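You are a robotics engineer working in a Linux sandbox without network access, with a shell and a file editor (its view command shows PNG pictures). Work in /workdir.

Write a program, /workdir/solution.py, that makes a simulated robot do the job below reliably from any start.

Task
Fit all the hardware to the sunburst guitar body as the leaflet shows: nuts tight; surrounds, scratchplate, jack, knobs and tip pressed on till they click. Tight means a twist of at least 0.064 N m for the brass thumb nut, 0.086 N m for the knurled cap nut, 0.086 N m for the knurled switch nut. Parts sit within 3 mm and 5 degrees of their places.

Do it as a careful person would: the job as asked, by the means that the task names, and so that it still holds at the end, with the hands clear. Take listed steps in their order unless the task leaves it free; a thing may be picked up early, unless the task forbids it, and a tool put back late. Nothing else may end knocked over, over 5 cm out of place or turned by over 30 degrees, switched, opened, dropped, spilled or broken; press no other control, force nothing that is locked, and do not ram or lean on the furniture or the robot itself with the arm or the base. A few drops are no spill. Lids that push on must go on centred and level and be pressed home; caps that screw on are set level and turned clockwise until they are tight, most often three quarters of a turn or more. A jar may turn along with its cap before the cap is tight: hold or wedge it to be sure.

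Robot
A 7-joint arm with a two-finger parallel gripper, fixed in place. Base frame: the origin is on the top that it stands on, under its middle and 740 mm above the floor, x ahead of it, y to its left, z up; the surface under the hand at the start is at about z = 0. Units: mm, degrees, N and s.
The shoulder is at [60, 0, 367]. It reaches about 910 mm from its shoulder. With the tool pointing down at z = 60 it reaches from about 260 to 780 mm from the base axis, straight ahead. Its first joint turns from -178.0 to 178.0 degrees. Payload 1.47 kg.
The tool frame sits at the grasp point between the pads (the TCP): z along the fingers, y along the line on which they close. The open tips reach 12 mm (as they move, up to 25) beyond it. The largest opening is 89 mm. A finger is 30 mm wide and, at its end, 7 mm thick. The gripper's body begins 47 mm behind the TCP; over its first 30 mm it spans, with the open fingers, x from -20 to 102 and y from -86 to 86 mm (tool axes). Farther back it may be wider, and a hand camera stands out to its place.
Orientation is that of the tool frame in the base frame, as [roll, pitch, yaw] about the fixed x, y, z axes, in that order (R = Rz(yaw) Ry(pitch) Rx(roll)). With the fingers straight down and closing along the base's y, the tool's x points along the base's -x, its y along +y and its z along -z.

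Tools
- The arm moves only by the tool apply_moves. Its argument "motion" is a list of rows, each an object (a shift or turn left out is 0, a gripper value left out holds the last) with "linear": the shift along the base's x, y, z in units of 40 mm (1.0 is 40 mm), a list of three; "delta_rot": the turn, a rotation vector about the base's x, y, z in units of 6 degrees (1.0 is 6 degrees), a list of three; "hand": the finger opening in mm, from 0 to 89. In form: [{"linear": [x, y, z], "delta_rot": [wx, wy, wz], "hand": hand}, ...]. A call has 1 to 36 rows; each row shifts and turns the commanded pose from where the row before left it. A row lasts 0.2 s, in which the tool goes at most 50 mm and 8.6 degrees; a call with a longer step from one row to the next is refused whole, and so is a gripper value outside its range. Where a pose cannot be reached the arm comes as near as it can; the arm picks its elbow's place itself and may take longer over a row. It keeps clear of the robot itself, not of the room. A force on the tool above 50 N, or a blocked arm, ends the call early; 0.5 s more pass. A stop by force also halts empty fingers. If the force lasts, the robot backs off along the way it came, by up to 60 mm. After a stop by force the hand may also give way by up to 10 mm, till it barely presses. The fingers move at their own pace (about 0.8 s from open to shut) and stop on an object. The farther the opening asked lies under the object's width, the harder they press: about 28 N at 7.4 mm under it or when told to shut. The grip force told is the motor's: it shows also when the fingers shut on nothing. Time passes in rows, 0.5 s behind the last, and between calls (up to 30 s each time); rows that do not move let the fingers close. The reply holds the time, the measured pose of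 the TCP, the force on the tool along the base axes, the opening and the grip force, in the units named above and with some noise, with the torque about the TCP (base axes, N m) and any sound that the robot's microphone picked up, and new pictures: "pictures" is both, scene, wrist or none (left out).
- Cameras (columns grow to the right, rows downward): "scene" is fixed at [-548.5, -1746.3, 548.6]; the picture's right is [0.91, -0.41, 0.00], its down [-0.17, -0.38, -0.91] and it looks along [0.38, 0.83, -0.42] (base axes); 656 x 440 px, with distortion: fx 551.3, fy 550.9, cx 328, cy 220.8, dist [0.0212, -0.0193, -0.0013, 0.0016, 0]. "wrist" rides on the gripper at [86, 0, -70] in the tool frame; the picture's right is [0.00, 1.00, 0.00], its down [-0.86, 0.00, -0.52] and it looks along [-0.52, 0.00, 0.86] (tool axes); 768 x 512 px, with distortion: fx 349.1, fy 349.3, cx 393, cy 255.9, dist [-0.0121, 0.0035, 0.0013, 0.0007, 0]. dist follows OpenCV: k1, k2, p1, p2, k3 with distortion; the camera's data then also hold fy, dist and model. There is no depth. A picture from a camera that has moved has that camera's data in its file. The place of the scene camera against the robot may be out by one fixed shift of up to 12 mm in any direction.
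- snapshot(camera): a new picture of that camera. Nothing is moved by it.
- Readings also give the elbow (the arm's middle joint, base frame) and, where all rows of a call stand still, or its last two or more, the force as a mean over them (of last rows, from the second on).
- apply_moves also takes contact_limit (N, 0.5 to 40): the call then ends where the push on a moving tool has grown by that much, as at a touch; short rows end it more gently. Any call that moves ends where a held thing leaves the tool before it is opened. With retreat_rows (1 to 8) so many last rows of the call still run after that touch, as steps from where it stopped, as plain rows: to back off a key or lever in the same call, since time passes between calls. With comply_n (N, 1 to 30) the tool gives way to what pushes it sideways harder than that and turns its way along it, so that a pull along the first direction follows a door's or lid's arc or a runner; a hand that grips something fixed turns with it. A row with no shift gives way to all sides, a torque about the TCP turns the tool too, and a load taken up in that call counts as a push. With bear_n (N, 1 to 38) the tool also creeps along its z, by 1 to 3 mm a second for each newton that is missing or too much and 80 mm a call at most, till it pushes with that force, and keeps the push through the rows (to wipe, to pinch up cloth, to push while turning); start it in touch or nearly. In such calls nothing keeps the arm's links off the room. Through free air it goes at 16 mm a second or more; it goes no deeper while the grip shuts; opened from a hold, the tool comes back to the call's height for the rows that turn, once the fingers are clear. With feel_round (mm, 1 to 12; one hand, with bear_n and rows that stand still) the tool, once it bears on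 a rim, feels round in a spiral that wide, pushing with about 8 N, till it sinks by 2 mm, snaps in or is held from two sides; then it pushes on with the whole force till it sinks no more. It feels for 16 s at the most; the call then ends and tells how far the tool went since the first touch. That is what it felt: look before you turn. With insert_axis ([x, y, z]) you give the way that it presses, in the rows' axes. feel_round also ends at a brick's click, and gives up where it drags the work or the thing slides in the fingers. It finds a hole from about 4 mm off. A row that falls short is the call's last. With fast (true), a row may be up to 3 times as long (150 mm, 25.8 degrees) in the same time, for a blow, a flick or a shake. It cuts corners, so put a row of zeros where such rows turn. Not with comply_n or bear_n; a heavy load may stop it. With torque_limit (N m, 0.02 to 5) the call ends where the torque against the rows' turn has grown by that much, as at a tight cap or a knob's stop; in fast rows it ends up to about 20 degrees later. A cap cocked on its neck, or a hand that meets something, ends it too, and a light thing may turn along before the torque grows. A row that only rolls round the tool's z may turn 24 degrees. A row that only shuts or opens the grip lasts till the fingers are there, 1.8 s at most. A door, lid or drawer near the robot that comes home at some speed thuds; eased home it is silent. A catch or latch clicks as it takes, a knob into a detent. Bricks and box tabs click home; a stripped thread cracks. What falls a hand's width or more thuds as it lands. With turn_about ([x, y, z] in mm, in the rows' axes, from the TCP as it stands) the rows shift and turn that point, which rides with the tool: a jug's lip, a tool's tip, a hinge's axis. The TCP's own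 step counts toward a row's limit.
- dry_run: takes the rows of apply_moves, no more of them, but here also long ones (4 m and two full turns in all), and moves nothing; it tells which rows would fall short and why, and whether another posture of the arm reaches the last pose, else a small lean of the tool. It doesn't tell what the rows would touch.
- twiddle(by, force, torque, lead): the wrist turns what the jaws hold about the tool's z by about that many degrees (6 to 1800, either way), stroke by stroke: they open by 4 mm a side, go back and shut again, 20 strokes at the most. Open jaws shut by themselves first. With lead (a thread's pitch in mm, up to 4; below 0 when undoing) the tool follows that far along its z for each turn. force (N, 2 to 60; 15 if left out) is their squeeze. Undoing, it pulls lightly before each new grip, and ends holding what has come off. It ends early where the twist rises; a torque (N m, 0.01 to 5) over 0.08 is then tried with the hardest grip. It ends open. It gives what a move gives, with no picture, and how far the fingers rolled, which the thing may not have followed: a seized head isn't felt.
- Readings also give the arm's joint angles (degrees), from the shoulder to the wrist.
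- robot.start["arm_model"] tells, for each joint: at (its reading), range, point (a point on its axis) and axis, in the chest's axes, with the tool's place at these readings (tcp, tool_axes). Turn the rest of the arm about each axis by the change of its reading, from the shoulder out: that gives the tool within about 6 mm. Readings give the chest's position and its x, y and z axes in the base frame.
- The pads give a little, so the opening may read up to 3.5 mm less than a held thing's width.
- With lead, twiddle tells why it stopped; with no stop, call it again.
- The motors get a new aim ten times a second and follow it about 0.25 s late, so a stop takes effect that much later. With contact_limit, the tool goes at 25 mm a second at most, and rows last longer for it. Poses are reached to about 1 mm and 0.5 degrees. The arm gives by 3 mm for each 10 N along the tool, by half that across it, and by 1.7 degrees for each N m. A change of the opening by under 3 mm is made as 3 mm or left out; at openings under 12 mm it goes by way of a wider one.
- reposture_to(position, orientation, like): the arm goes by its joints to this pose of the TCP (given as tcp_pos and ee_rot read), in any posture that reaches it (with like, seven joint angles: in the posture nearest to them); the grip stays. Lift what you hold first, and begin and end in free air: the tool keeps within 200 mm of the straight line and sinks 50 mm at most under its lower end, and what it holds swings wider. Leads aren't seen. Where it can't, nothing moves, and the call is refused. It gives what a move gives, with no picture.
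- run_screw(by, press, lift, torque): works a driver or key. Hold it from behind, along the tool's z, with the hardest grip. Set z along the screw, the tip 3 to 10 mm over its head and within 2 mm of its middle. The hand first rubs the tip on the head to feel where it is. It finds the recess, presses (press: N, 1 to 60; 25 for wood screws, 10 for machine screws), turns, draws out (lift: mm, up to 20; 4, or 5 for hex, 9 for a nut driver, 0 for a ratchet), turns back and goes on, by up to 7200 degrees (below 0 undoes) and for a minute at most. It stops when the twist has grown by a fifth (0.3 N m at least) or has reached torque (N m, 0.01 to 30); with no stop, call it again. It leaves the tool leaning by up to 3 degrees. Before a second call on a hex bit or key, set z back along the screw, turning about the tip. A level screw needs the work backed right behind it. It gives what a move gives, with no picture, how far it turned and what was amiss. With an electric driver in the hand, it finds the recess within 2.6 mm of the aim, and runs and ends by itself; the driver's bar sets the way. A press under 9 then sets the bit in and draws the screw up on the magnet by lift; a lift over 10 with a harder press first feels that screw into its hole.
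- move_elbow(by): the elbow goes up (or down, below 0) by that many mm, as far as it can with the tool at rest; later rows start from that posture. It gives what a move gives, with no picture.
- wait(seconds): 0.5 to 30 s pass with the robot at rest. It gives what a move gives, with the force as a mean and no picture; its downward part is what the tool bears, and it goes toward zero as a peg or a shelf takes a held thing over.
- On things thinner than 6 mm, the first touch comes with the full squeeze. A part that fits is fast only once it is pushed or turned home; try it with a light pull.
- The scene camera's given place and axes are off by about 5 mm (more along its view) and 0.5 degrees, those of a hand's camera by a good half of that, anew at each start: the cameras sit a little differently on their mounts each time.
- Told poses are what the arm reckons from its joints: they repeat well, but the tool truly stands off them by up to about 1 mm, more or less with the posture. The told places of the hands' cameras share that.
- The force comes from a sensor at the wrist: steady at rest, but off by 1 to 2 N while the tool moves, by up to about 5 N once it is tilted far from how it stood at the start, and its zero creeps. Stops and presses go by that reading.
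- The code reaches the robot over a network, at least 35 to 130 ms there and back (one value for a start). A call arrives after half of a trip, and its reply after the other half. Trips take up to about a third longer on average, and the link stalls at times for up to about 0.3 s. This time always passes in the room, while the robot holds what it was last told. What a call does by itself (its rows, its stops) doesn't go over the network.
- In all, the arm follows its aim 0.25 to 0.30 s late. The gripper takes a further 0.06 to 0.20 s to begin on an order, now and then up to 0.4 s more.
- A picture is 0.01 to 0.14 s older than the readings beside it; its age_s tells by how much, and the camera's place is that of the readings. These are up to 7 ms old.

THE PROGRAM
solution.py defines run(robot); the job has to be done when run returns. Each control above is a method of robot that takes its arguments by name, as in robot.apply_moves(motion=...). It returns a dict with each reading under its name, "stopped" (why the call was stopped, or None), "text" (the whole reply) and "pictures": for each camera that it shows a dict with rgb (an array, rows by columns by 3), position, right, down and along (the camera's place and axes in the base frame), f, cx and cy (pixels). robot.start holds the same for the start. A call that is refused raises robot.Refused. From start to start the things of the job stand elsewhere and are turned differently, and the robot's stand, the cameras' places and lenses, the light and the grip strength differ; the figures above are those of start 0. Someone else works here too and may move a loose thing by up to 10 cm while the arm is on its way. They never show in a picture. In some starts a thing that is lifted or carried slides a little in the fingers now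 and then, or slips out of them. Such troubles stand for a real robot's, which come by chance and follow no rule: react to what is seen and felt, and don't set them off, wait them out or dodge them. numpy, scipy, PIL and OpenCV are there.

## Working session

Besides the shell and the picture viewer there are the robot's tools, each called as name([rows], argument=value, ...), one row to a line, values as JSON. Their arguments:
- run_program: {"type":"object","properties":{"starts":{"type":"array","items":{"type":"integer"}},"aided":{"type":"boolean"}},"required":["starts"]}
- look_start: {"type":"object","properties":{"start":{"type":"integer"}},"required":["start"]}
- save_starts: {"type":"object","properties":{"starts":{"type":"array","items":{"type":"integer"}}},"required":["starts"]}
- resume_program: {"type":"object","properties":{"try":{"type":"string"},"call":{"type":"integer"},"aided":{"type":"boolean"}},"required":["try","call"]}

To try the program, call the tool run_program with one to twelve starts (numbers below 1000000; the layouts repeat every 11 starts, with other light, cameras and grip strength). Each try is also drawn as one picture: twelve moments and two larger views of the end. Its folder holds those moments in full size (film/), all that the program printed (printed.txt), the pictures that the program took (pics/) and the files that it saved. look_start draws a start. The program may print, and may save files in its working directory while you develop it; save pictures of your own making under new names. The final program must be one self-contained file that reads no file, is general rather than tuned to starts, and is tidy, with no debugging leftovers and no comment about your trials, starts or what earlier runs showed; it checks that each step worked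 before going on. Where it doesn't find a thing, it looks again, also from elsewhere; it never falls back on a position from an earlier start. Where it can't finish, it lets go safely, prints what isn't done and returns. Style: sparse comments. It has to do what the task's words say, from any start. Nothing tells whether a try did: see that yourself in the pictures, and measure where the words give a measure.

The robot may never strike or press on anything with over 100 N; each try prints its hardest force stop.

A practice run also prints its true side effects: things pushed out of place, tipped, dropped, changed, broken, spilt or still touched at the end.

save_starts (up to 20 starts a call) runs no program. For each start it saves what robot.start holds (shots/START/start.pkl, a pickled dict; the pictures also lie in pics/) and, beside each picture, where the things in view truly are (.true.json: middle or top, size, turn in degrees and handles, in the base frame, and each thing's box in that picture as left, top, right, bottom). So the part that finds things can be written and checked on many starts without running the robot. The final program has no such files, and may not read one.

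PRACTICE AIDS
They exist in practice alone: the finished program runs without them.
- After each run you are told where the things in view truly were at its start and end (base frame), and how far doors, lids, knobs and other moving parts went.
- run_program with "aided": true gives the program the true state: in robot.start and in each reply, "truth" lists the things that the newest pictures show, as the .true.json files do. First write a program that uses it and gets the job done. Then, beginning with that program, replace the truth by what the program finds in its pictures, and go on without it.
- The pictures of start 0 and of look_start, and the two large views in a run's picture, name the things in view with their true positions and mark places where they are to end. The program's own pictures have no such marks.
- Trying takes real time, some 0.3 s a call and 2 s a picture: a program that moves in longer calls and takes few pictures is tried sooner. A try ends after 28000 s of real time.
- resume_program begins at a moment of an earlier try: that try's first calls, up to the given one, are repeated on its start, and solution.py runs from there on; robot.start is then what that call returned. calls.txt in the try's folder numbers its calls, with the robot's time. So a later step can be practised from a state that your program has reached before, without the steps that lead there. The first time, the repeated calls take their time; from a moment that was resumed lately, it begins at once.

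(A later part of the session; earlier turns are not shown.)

View /workdir/pics/all_wrist.jpg

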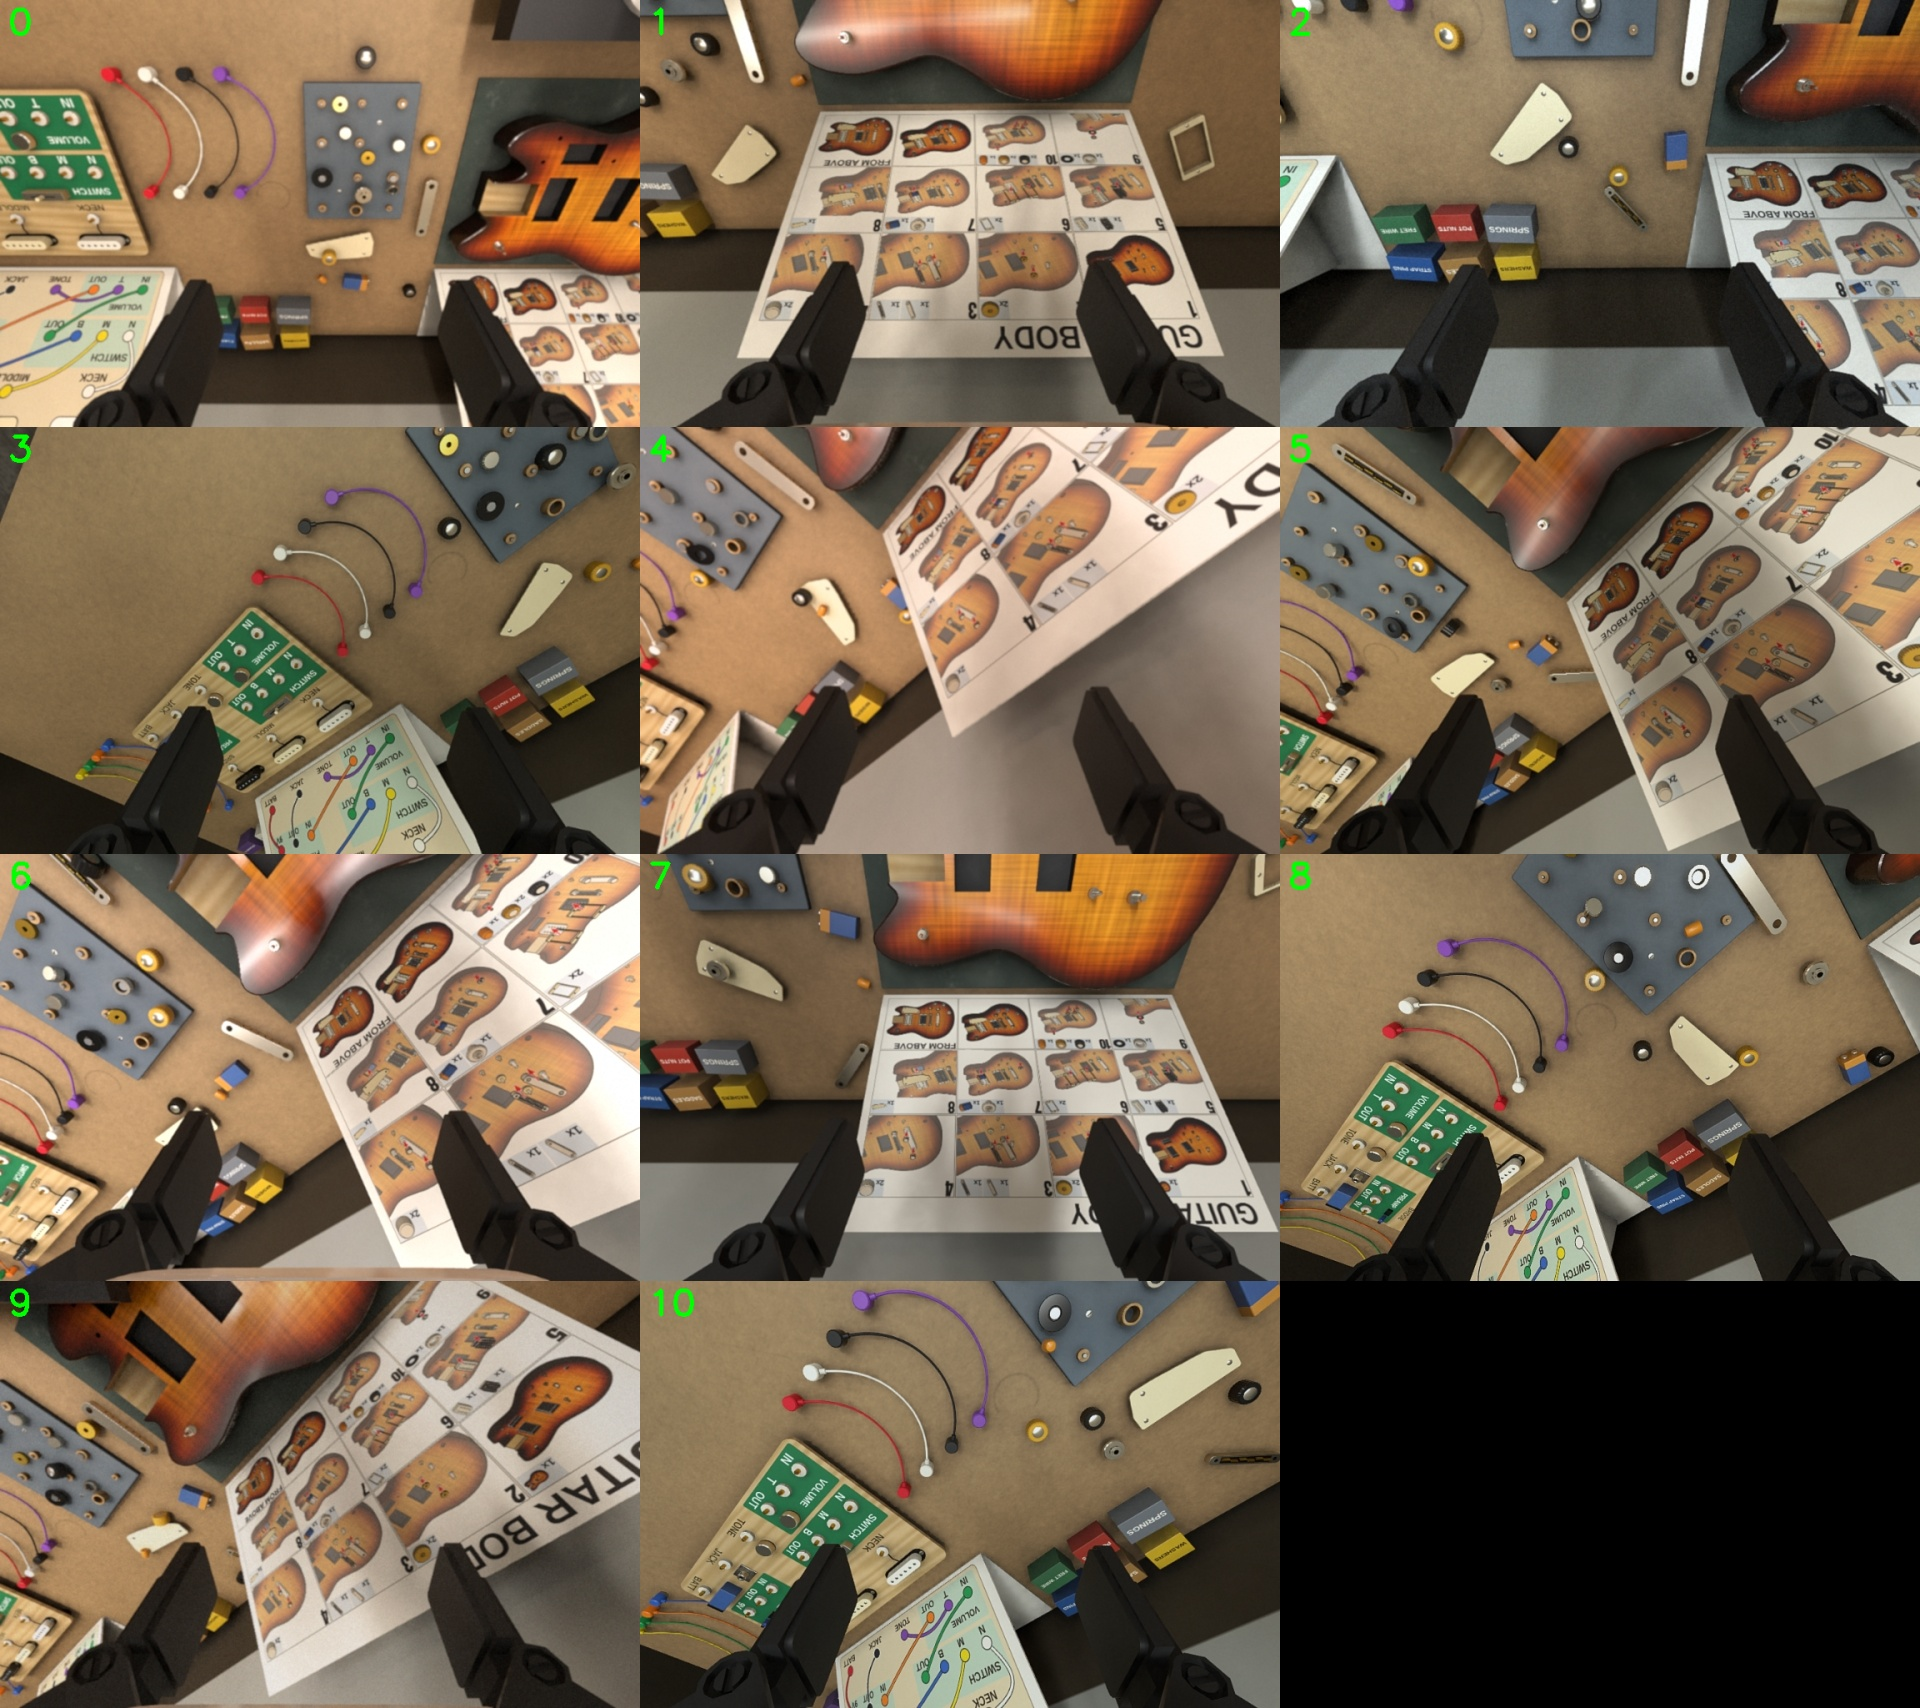

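```bash
mkdir -p /workdir/dev; cd /workdir; cat > dev/base.py <<'EOF'
import math, pickle, json
import numpy as np, cv2
from scipy.spatial.transform import Rotation as Rot

def rpy(a): return Rot.from_euler('xyz', a, degrees=True).as_matrix()
def to_rpy(R): return Rot.from_matrix(R).as_euler('xyz', degrees=True)
def rz(a): return Rot.from_euler('z', a, degrees=True).as_matrix()
def ry(a): return Rot.from_euler('y', a, degrees=True).as_matrix()
def rx(a): return Rot.from_euler('x', a, degrees=True).as_matrix()
DOWN = np.diag([-1., 1, -1])
def down(yaw, tilt=0): return rz(yaw) @ ry(-tilt) @ DOWN   # tilt>0: fingers lean along heading

class Arm:
    def __init__(s, robot):
        s.r = robot; s.take(robot.start); s.n = 0; s.log=[]
    def take(s, rep):
        s.rep = rep
        s.p = np.array(rep['tcp_pos'], float); s.R = rpy(rep['ee_rot'])
        return rep
    def rows(s, p, R, step=48., turn=8.4, hand=None, p0=None, R0=None):
        p0 = s.p if p0 is None else p0; R0 = s.R if R0 is None else R0
        d = np.asarray(p, float) - p0
        w = Rot.from_matrix(R @ R0.T).as_rotvec(degrees=True)
        n = max(1, math.ceil(np.linalg.norm(d) / step), math.ceil(np.linalg.norm(w) / turn))
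        row = {'linear': list(d / n / 40), 'delta_rot': list(w / n / 6)}
        if hand is not None: row['hand'] = hand
        return [dict(row) for _ in range(n)]
    def go(s, p, R=None, hand=None, step=48., **kw):
        R = s.R if R is None else R
        rows = s.rows(p, R, hand=hand, step=step)
        for i in range(0, len(rows), 36):
            s.take(s.r.apply_moves(motion=rows[i:i + 36], **kw))
            if s.rep['stopped']: print('stopped', s.rep['stopped']); break
        return s.rep
    def snap(s, tag=''):
        rep = s.r.snapshot(camera='wrist')
        pic = rep['pictures']['wrist']
        s.log.append(dict(tag=tag, pic=pic, p=s.p, R=s.R, truth=rep.get('truth'), q=s.rep['joint angles']))
        return pic
    def save(s): pickle.dump(s.log, open('log.pkl', 'wb'))
    def cam_to(s, target, dist, yaw, pitch):
        "pitch: angle of the view from straight down"
        R = down(yaw, pitch - 31.1)
        along = R @ np.array([-0.517, 0, 0.856])
        c = np.asarray(target, float) - along * dist
        return s.go(c - R @ np.array([86., 0, -70]), R)
EOF
cat dev/base.py > solution.py; cat >> solution.py <<'EOF'

def run(robot):
    a = Arm(robot)
    print(robot.start.keys()); print([m for m in dir(robot) if not m.startswith('_')])
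    a.go([300, 100, 340])
    print(a.rep['text'])
    n = np.array([.81, 0, -.59]); up = np.array([.59, 0, .81])
    c = np.array([546., 110, 133])
    a.cam_to(c, 330, 0, 54); a.snap('leaf'); print(a.p, a.rep['joint angles'])
    for v in (65, -15, -85):
        for y in (140, 50, -50, -140):
            a.cam_to(c + up * v + [0, y, 0], 160, 0, 54 if v>-50 else 45); a.snap('leaf'); print(a.p, a.rep['joint angles'])
    a.go([300, 100, 340], down(0))
    for t, yaw in (([300, 110, 40], 0), ([250, -250, 0], -30), ([450, -250, 0], -30), ([300, 500, 0], 45)):
        a.cam_to(t, 430, yaw, 0); a.snap('top'); print(a.p, a.rep['joint angles'])
    print(a.log[-1]['truth'])
    a.save()
EOF
```

```text
(no output)
```

run_program(starts=[1], aided=true)

```text
start 1: the program ran to its end; ended at 35 s after 36 calls; force stops 0; side effects: none; picture: runs/003_start1/film.png
truly, at the start (base frame, mm): guitar bridge middle [205.0, -130.0, 7.0], turned -88.0 degrees; guitar tailpiece middle [360.0, -165.0, 7.0], turned 89.0 degrees; blue block battery middle [405.0, -396.0, 9.0], turned -112.0 degrees; knurled cap nut middle [249.0, -249.0, 19.0], turned -102.0 degrees; brass thumb nut middle [151.0, -290.0, 13.0], turned -103.0 degrees; knurled cap nut middle [217.0, -286.0, 16.0], turned -114.0 degrees; cream pickup surround middle [505.0, 427.0, 4.0], turned -58.0 degrees; cream scratchplate middle [518.0, -228.0, 7.0], turned 132.0 degrees; knurled switch nut middle [295.0, -229.0, 14.0], turned -79.0 degrees; amber switch tip middle [409.0, -116.0, 6.0], turned -67.0 degrees; gold volume knob middle [336.0, -387.0, 8.0], turned -106.0 degrees; gold volume knob middle [266.0, -178.0, 18.0], turned 87.0 degrees; black tone knob middle [368.0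, -219.0, 8.0], turned -25.0 degrees; black tone knob middle [427.0, -328.0, 8.0], turned -58.0 degrees; round jack cup middle [396.0, -267.0, 11.0], turned -20.0 degrees; guitar body leaflet middle [546.0, 110.0, 133.0], turned -90.0 degrees
truly, at the end (base frame, mm): guitar bridge middle [205.0, -130.0, 7.0], turned -88.0 degrees; guitar tailpiece middle [360.0, -165.0, 7.0], turned 89.0 degrees; nickel humbucker middle [220.0, 552.0, 13.0], turned 169.0 degrees; black humbucker middle [276.0, 443.0, 13.0], turned 175.0 degrees; blue block battery middle [405.0, -396.0, 9.0], turned -112.0 degrees; knurled cap nut middle [249.0, -249.0, 19.0], turned -102.0 degrees; brass thumb nut middle [151.0, -290.0, 13.0], turned -103.0 degrees; knurled cap nut middle [217.0, -286.0, 16.0], turned -114.0 degrees; cream pickup surround middle [505.0, 427.0, 4.0], turned -58.0 degrees; cream pickup surround middle [50.0, 294.0, 4.0], turned -169.0 degrees; cream scratchplate middle [518.0, -228.0, 7.0], turned 132.0 degrees; knurled switch nut middle [295.0, -229.0, 14.0], turned -79.0 degrees; amber switch tip middle [409.0, -116.0, 6.0], turned -67.0 degrees; gold volume knob middle [336.0, -387.0, 8.0], turned -106.0 degrees; gold volume knob middle [266.0, -178.0, 18.0], turned 87.0 degrees; black tone knob middle [368.0, -219.0, 8.0], turned -25.0 degrees
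 -268.5  326.1] [58.3, -42.0, -84.2, 111.0, -33.6, 108.2, -162.4]
[ 482.2 -268.5  324.7] [111.9, -54.8, -109.4, 64.7, -38.3, 119.2, -156.4]
[358.9 357.  326.5] [175.2, -60.1, -92.6, 81.3, -36.0, 112.2, -127.9]
[{'name': 'guitar bridge', 'centre': [205.0, -130.0, 7.0], 'size': [13.0, 90.0, 13.0], 'yaw': -88.0, 'tilt': 0, 'foot_top_z': [0.0, 13.0]}, {'name': 'guitar tailpiece', 'centre': [360.0, -165.0, 7.0], 'size': [18.0, 102.0, 13.0], 'yaw': 89.0, 'tilt': 0, 'foot_top_z': [0.0, 13.0]}, {'name': 'nickel humbucker', 'centre': [220.0, 552.0, 13.0], 'size': [38.0, 70.0, 26.0], 'yaw': 169.0, 'tilt': 0, 'foot_top_z': [0.0, 26.0]}, {'name': 'black humbucker', 'centre': [276.0, 443.0, 13.0], 'size': [38.0, 70.0, 26.0], 'yaw': 175.0, 'tilt': 0, 'foot_top_z': [0.0, 26.0]}, {'name': 'blue block battery', 'centre': [405.0, -396.0, 9.0], 'size': [48.0, 26.0, 17.0], 'yaw': -112.0, 'tilt': 0, 'foot_top_z': [0.0, 17.0]}, {'name': 'knurled cap nut', 'centre': [249.0, -249.0, 19.0], 'size': [18.0, 18.0, 12.0], 'yaw': -102.0, 'tilt': 28, 'foot_top_z': [10.0, 28.0]}, {'name': 'brass thumb nut', 'centre': [151.0, -290.0, 13.0], 'size': [20.0, 19.0, 6.0], 'yaw': -103.0, 'tilt': 0, 'foot_top_z': [10.0, 16.0]}, {'name': 'knurled cap nut', 'centre': [217.0, -286.0, 16.0], 'size': [18.0, 18.0, 12.0], 'yaw': -114.0, 'tilt': 0, 'foot_top_z': [10.0, 22.0]}, {'name': 'cream pickup surround', 'centre': [505.0, 427.0, 4.0], 'size': [46.0, 90.0, 8.0], 'yaw': -58.0, 'tilt': 0, 'foot_top_z': [0.0, 8.0]}, {'name': 'cream pickup surround', 'centre': [50.0, 294.0, 4.0], 'size': [46.0, 90.0, 8.0], 'yaw': -169.0, 'tilt': 0, 'foot_top_z': [0.0, 8.0]}, {'name': 'cream scratchplate', 'centre': [518.0, -228.0, 7.0], 'size': [114.0, 50.0, 13.0], 'yaw': 132.0, 'tilt': 0, 'foot_top_z': [0.0, 13.0]}, {'name': 'knurled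 switch nut', 'centre': [295.0, -229.0, 14.0], 'size': [20.0, 19.0, 8.0], 'yaw': -79.0, 'tilt': 0, 'foot_top_z': [10.0, 18.0]}, {'name': 'amber switch tip', 'centre': [409.0, -116.0, 6.0], 'size': [12.0, 12.0, 17.0], 'yaw': -67.0, 'tilt': 90, 'foot_top_z': [0.0, 12.0]}, {'name': 'gold volume knob', 'centre': [336.0, -387.0, 8.0], 'size': [25.0, 25.0, 16.0], 'yaw': -106.0, 'tilt': 0, 'foot_top_z': [0.0, 16.0]}, {'name': 'gold volume knob', 'centre': [266.0, -178.0, 18.0], 'size': [25.0, 25.0, 16.0], 'yaw': 87.0, 'tilt': 0, 'foot_top_z': [10.0, 26.0]}, {'name': 'black tone knob', 'centre': [368.0, -219.0, 8.0], 'size': [25.0, 25.0, 16.0], 'yaw': -25.0, 'tilt': 0, 'foot_top_z': [0.0, 16.0]}]
```

```bash
cd /workdir; ls runs/003_start1 runs/003_start1/pics | head -60; head -c 2500 runs/003_start1/printed.txt; head -5 runs/003_start1/calls.txt; python3 -c "
import pickle,cv2,numpy as np
L=pickle.load(open('runs/003_start1/log.pkl','rb'))
ims=[l['pic']['rgb'][::-1,::-1,::-1] for l in L]
cv2.imwrite('pics/leaf0.png',cv2.resize(ims[0],None,fx=2,fy=2,interpolation=cv2.INTER_CUBIC))
for r in range(3):
    c=[cv2.resize(i[130:400,240:520],None,fx=2.6,fy=2.6,interpolation=cv2.INTER_CUBIC) for i in ims[1+4*r:5+4*r]]
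    cv2.imwrite(f'pics/leaf{r+1}.jpg',np.vstack([np.hstack(c[:2]),np.hstack(c[2:])]))
cv2.imwrite('pics/tops.jpg',np.vstack([np.hstack(ims[13:15]),np.hstack(ims[15:17])]))
"
```

```text
runs/003_start1:
calls.txt
film
film.png
log.pkl
pics
printed.txt
solution.py

runs/003_start1/pics:
000_scene.json
000_scene.png
000_wrist.json
000_wrist.png
003_wrist.json
003_wrist.png
005_wrist.json
005_wrist.png
008_wrist.json
008_wrist.png
010_wrist.json
010_wrist.png
012_wrist.json
012_wrist.png
015_wrist.json
015_wrist.png
017_wrist.json
017_wrist.png
019_wrist.json
019_wrist.png
021_wrist.json
021_wrist.png
024_wrist.json
024_wrist.png
026_wrist.json
026_wrist.png
028_wrist.json
028_wrist.png
030_wrist.json
030_wrist.png
034_wrist.json
034_wrist.png
037_wrist.json
037_wrist.png
039_wrist.json
039_wrist.png
042_wrist.json
042_wrist.png
dict_keys(['stopped', 'text', 'time', 'tcp_pos', 'ee_rot', 'wrist_force', 'moment', 'width', 'grasp_force', 'joint angles', 'elbow', 'chest position', 'chest axes', 'truth', 'pictures', 'arm_model'])
['Refused', 'start']
time: 1.4
tcp_pos: [299.3, 99.6, 339.7]
ee_rot: [-179.9, 0.2, 179.9]
wrist_force: [-0.1, 0.2, -0.1]
moment: [-0.04, 0.0, 0.0]
width: 88.8
grasp_force: 0.1
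joint angles: [76.0, -59.8, -38.4, 149.1, -32.7, 85.2, -122.5]
elbow: [34.9, -234.1, 549.8]
joints allow a turn about the tool's z of: [350.0, -100.0]
chest position: [0.0, -0.1, 367.0]
chest axes: [[1.0, 0.0, 0.0], [0.0, 1.0, 0.0], [0.0, 0.0, 1.0]]
[385.9 110.4 296.4] [72.5, -53.9, -45.6, 158.0, -59.4, 59.4, -114.6]
[561.6 250.4 248.3] [147.6, -27.1, -113.9, 119.6, -58.1, 41.4, -110.2]
[561.  159.6 248.3] [126.3, -20.3, -105.9, 129.3, -53.5, 32.4, -121.5]
[561.7  59.8 249. ] [102.2, -20.9, -95.4, 134.8, -51.6, 28.0, -134.5]
[561.8 -28.8 248.6] [89.2, -27.4, -93.4, 134.9, -53.3, 29.3, -146.1]
[514.1 248.4 183. ] [151.3, -27.2, -119.5, 128.7, -70.1, 35.1, -95.9]
[514.3 161.1 184.4] [133.6, -19.6, -115.7, 137.7, -67.7, 24.7, -105.9]
[514.   59.7 183.6] [113.8, -14.3, -112.7, 144.3, -63.4, 13.9, -122.3]
[513.2 -29.4 184.3] [95.9, -17.7, -108.3, 145.5, -59.4, 12.1, -139.9]
[482.7 250.  129.3] [155.3, -34.5, -123.8, 128.5, -67.6, 36.6, -98.3]
[484.  159.3 130.1] [138.9, -28.3, -121.5, 137.5, -67.9, 28.7, -107.1]
[482.1  60.6 129.6] [121.4, -23.9, -120.4, 143.6, -66.2, 21.3, -121.6]
[483.8 -30.3 130.2] [106.9, -24.3, -120.0, 144.6, -62.8, 18.6, -138.6]
[337.  108.9 366.4] [79.7, -18.8, -57.8, 120.0, -2.3, 98.7, -152.6]
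[ 283.5 -268.5  326.1] [58.3, -42.0, -84.2, 111.0, -33.6, 108.2, -162.4]
[ 482.2 -268.5  324.7] [111.9, -54.8, -109.4, 64.7, -38.3, 119.2, -156.4]
[358.9 357.  326.5] [175.2, -60.1, -92.6, 81.3, -36.0, 112.2, -127.9]
[{'name': 'guitar bridge', 'centre': [205.0, -130.0, 7.0], 'size': [13.0, 90.0, 13.0], 'yaw': -88.0, 'tilt': 0, 'foot_top_z': [0.0, 13.0]}, {'name': 'guitar tailpiece', 'centre': [360.0, -165.0, 7.0], 'size': [18.0, 102.0, 13.0], 'yaw': 89.0, 'tilt': 0, 'foot_top_z': [0.0, 13.0]}, {'name': 'nickel humbucker', 'centre': [220.0, 552.0, 13.0], 'size': [38.0, 70.0, 26.0], 'yaw': 169.0, 'tilt': 0, 'foot_top_z': [0.0, 26.0]}, {'name': 'black humbucker', 'centre': [276.0, 443.0, 13.0], 'size': [38.0, 70.0, 26.0], 'yaw': 175.0, 'tilt': 0, 'foot_top_z': [0.0, 26.0]}, {'name': 'blue block battery', 'centre': [405.0, -396.0, 9.0], 'size': [48.0, 26.0, 17.0], 'yaw': -112.0, 'ti1 1.4 s apply_moves
2 2.6 s apply_moves
3 2.7 s snapshot
4 4.5 s apply_moves
5 4.5 s snapshot
```

View /workdir/pics/leaf0.png

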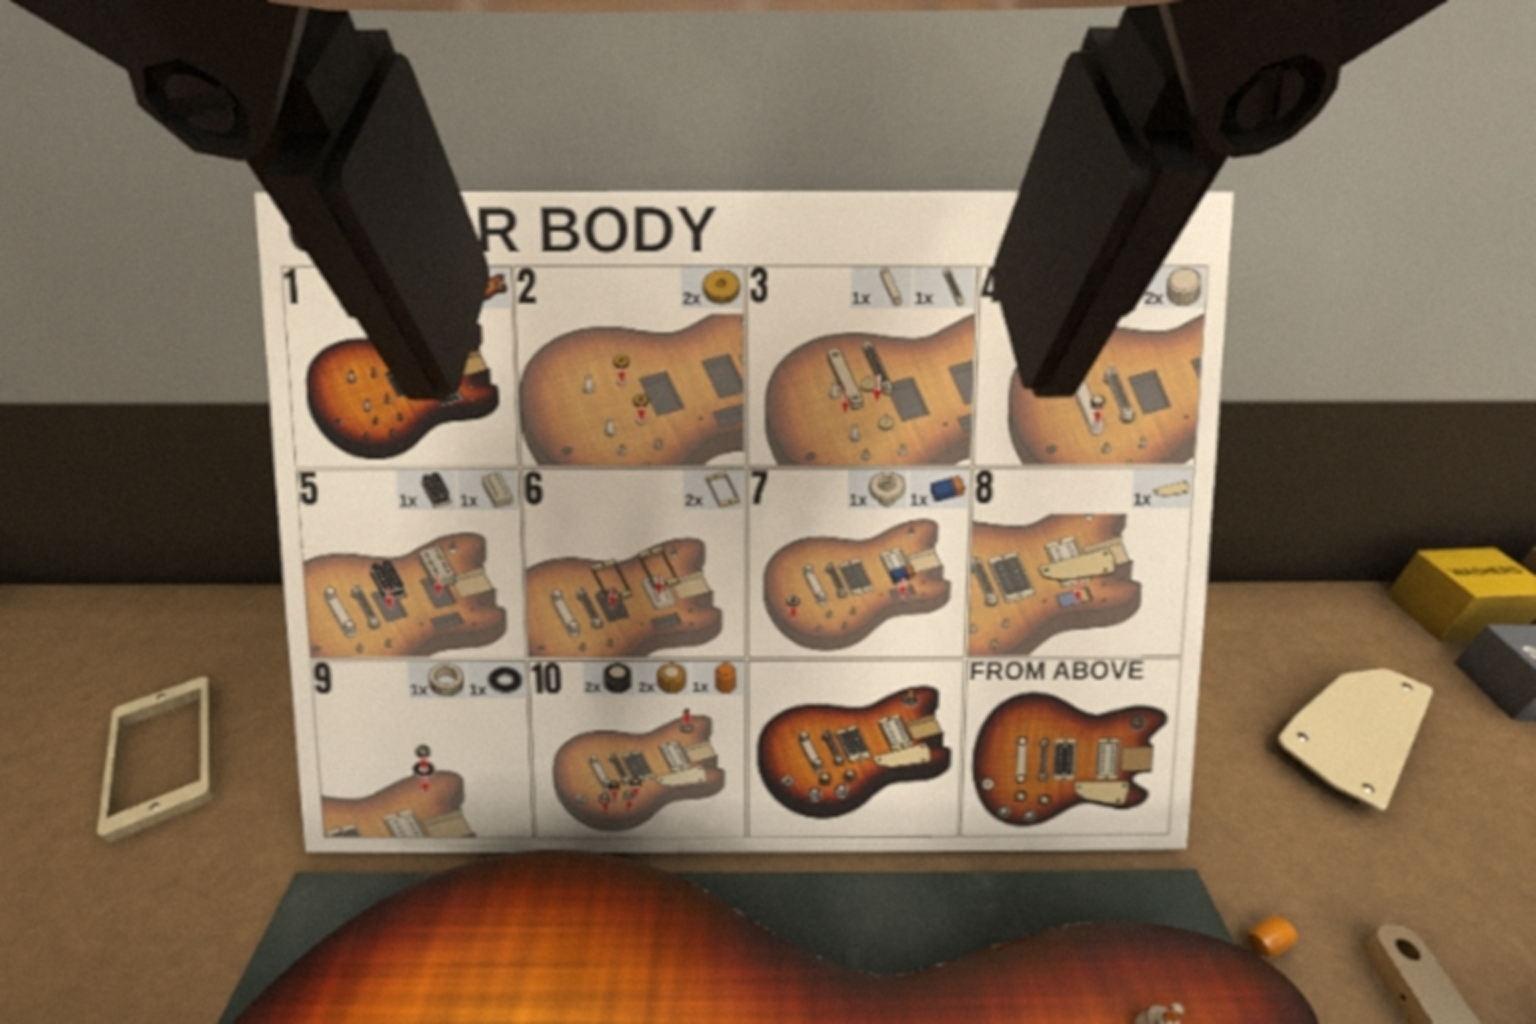

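View /workdir/pics/tops.jpg

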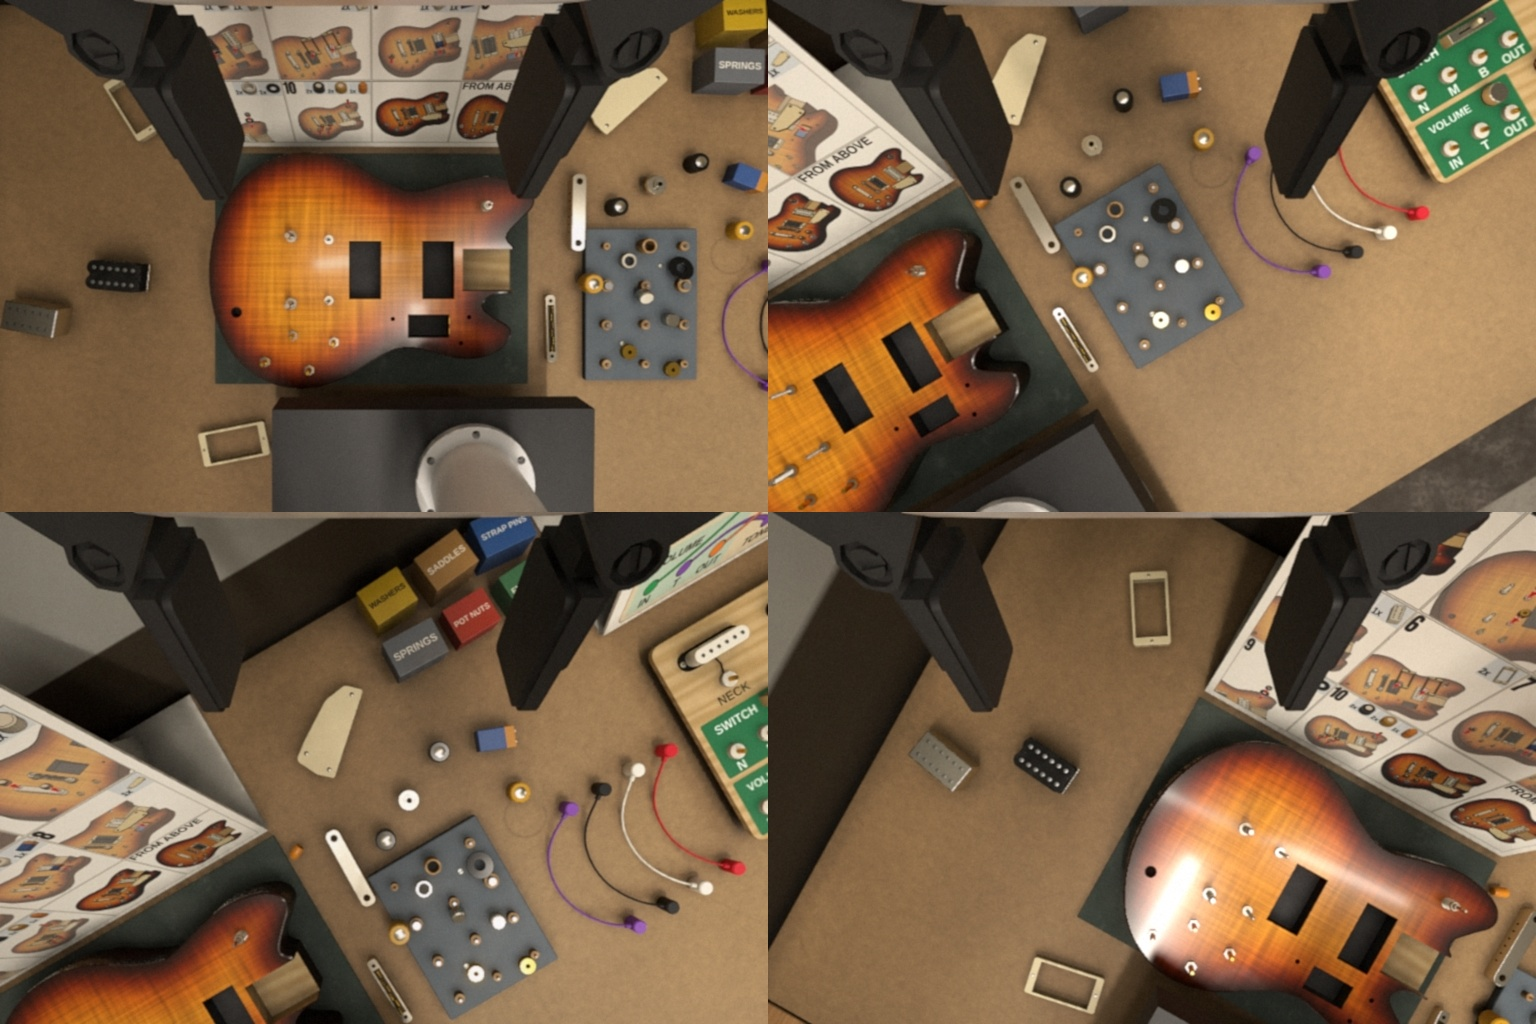

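View /workdir/pics/leaf1.jpg

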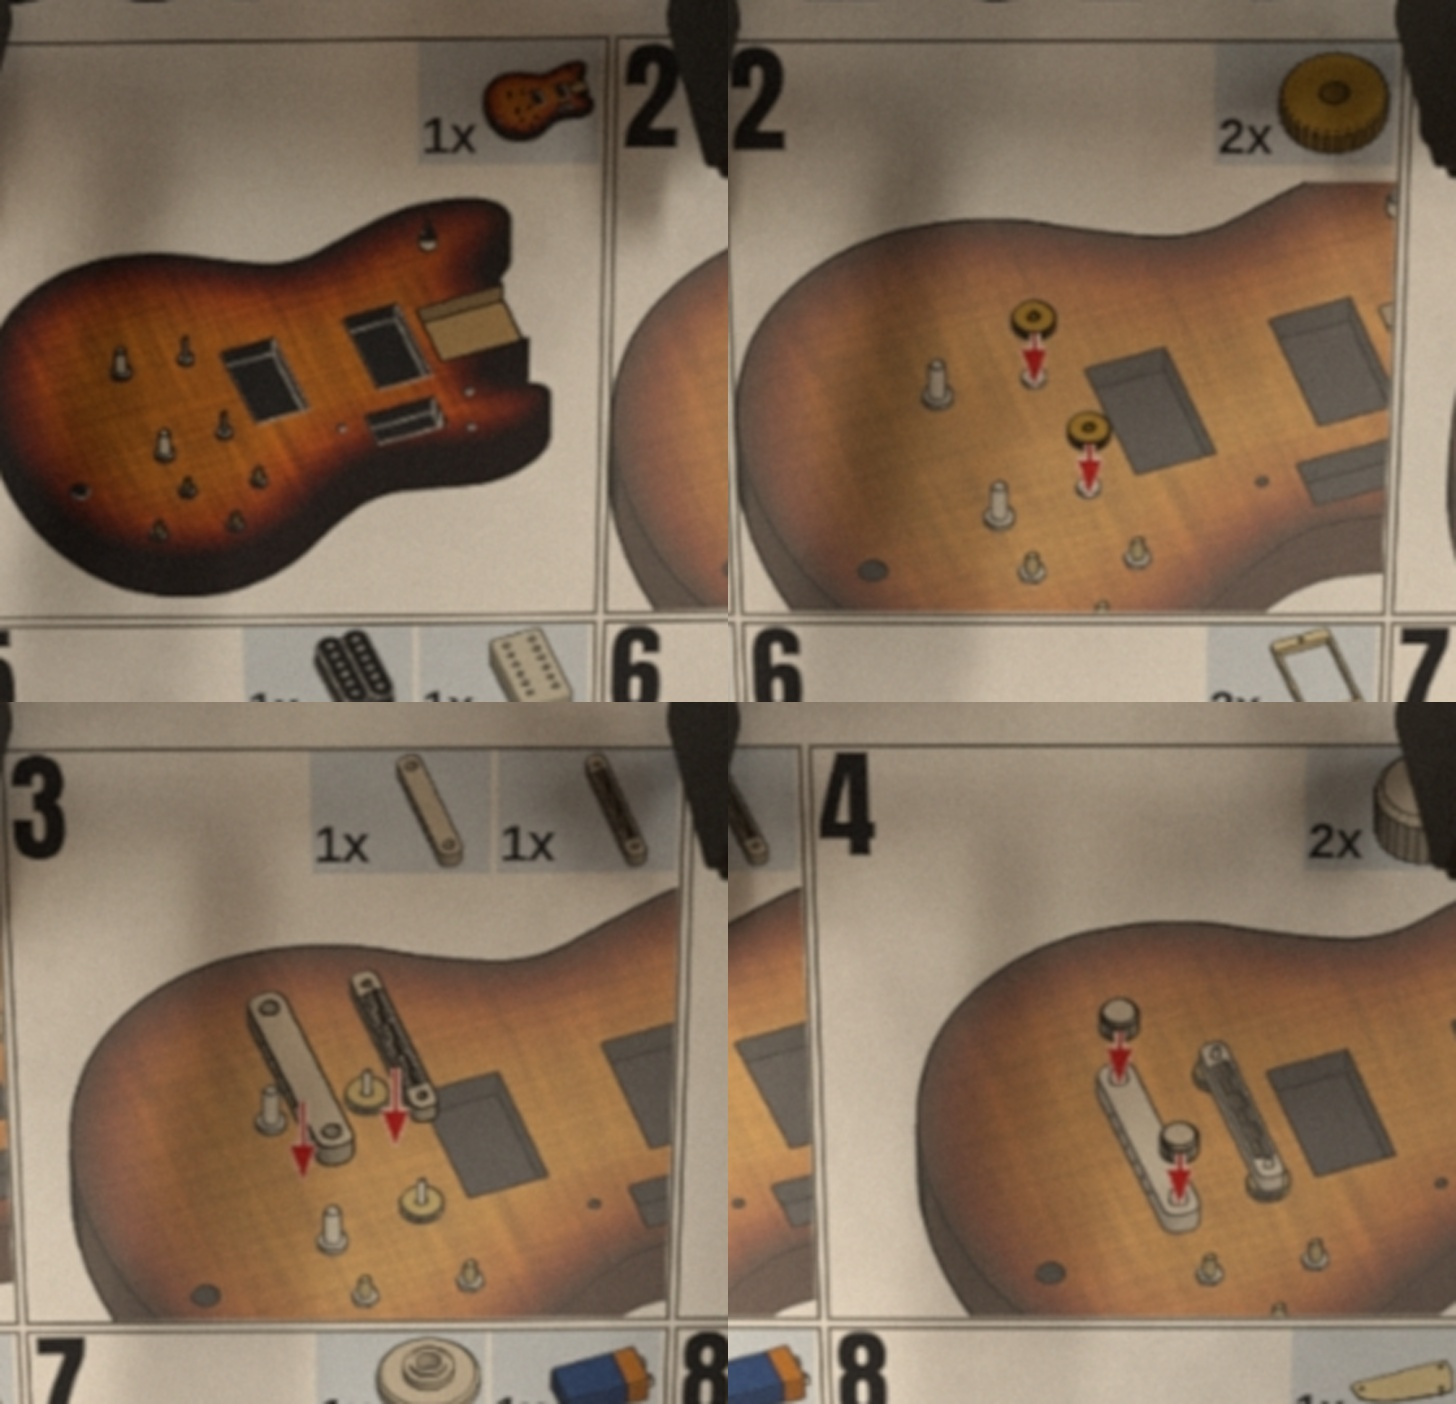

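View /workdir/pics/leaf2.jpg

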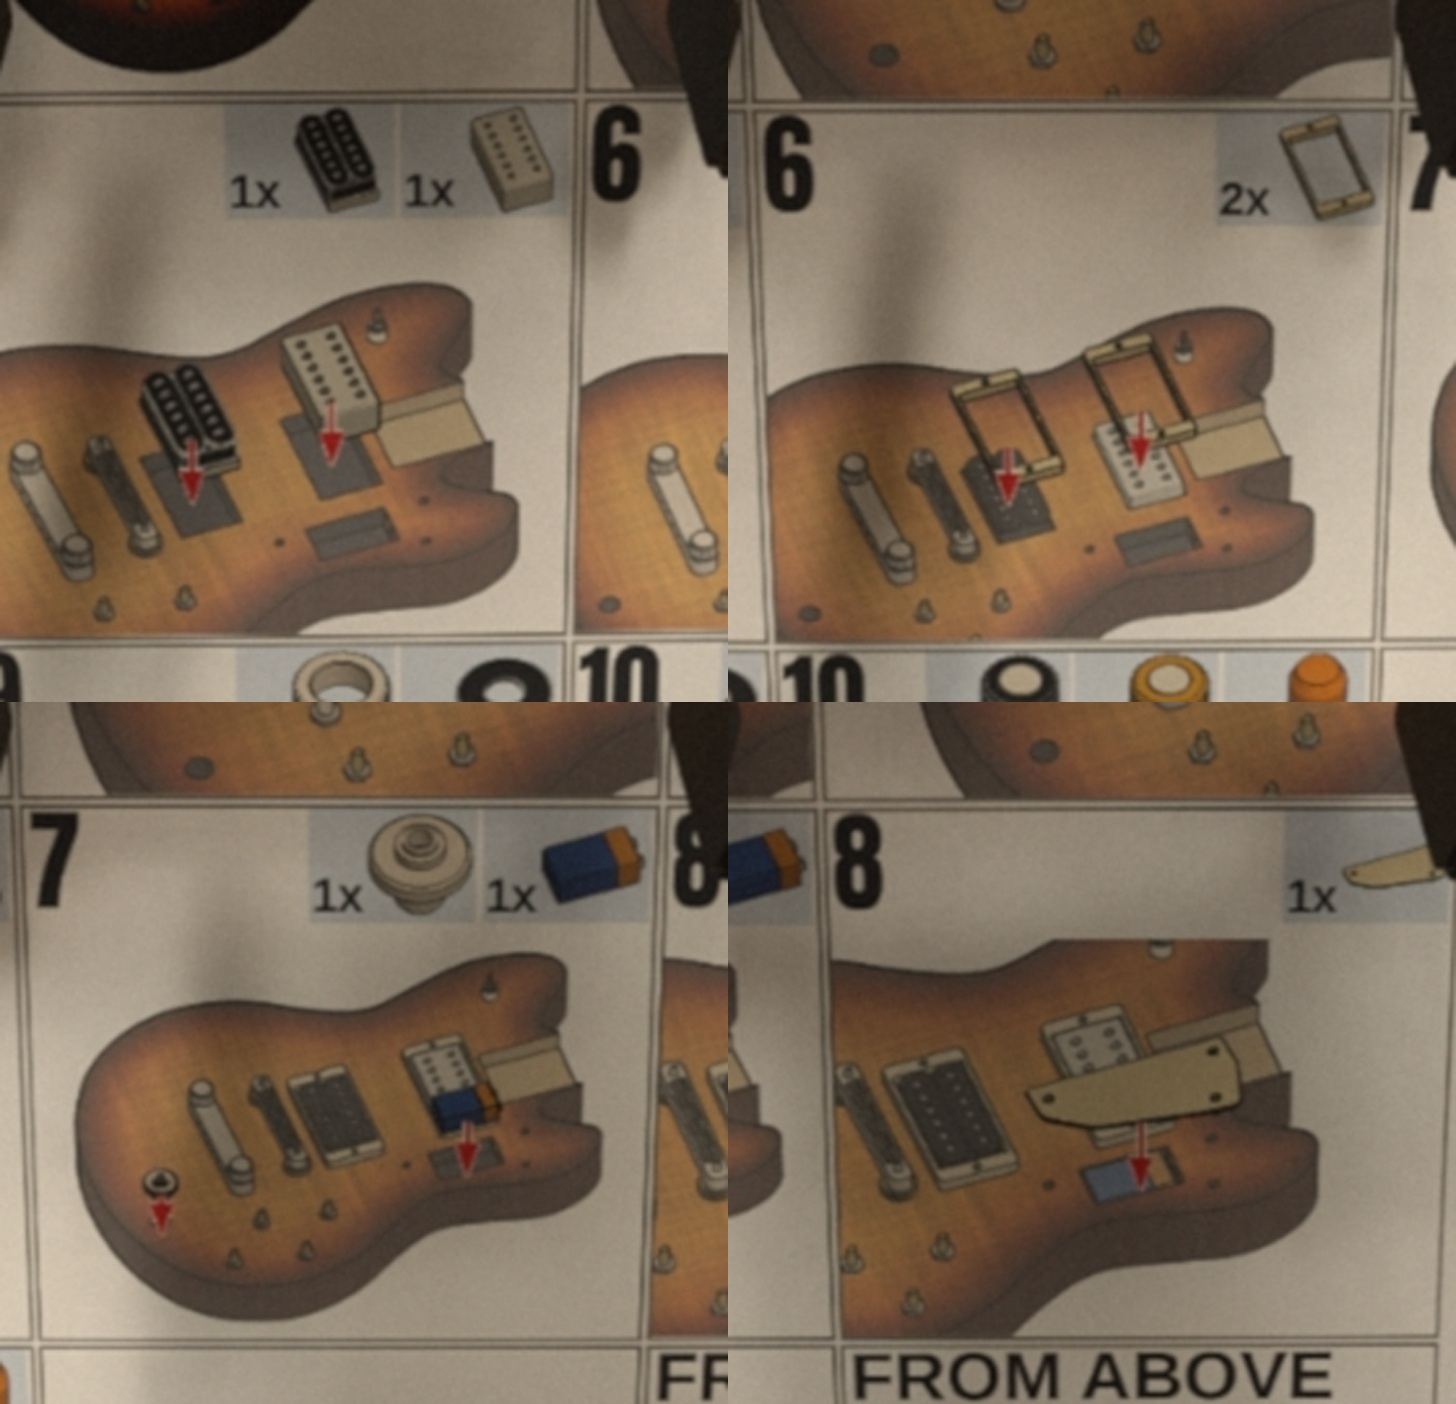

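View /workdir/pics/leaf3.jpg

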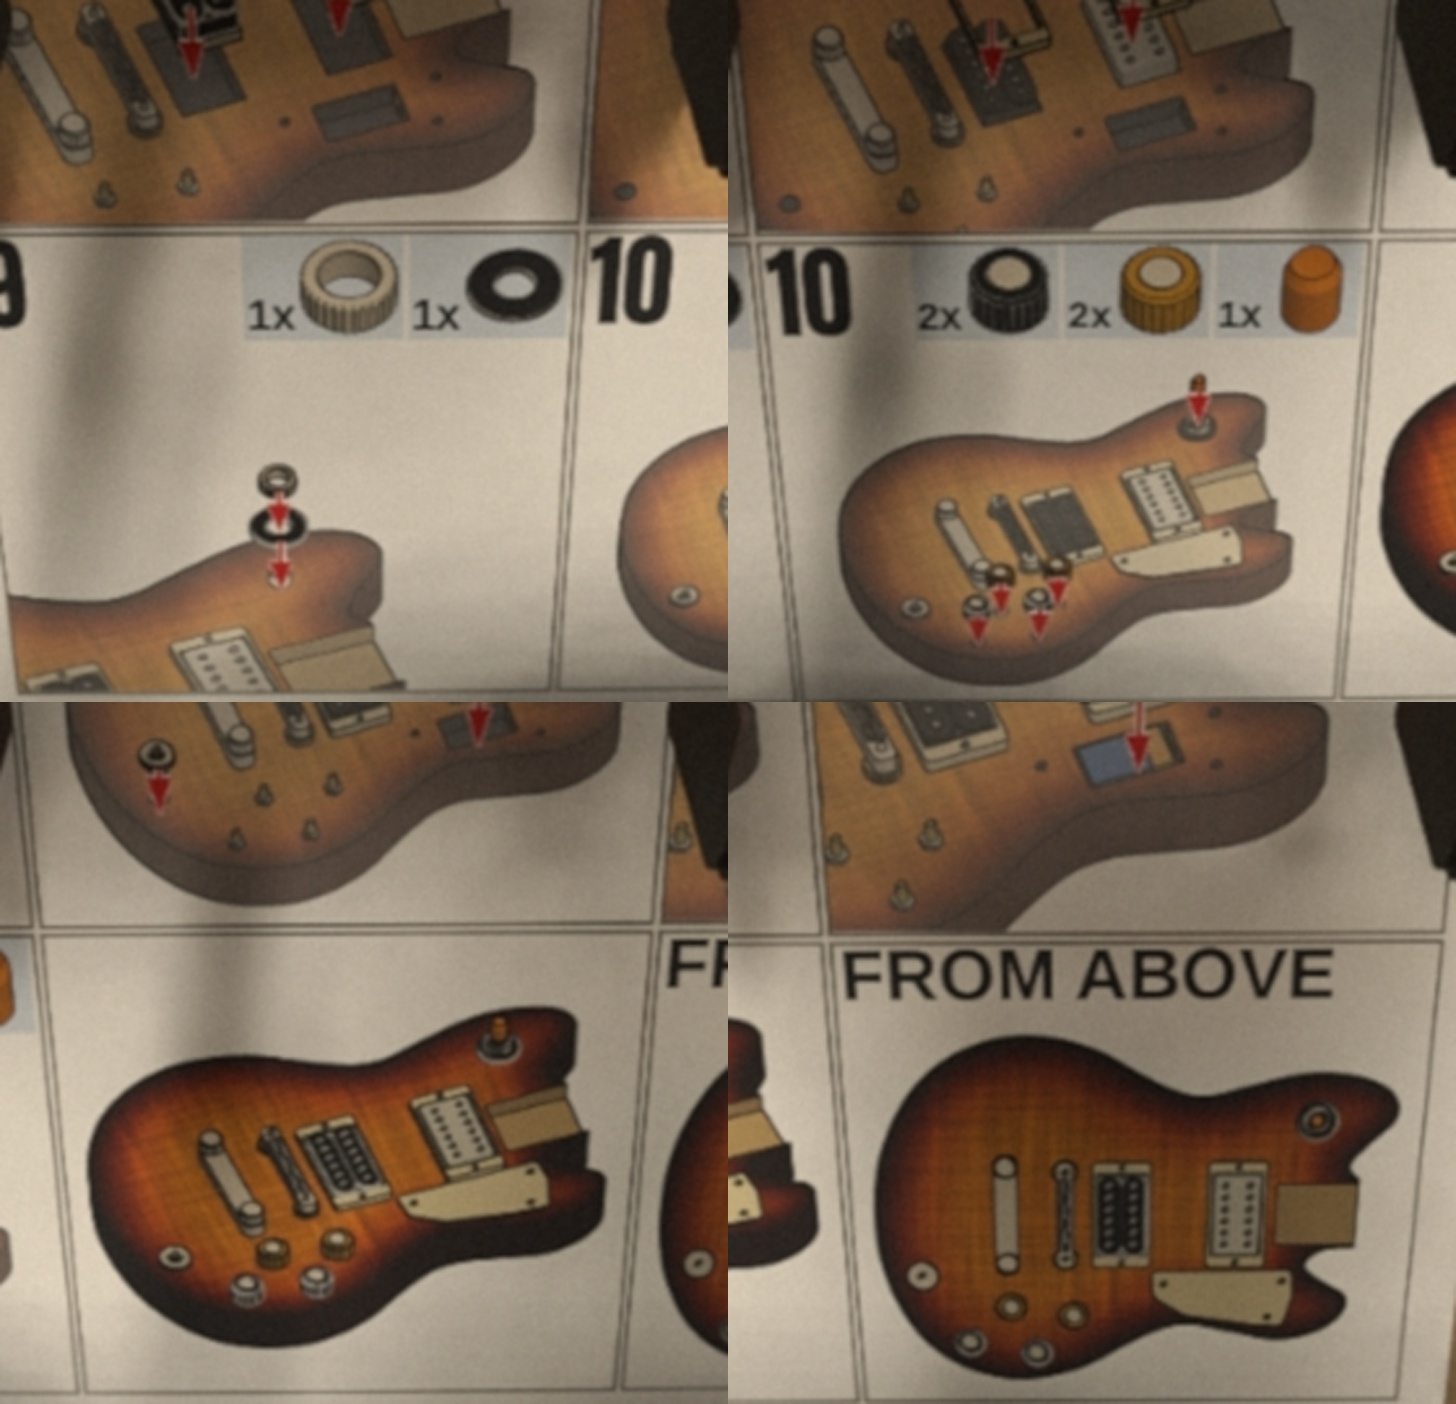

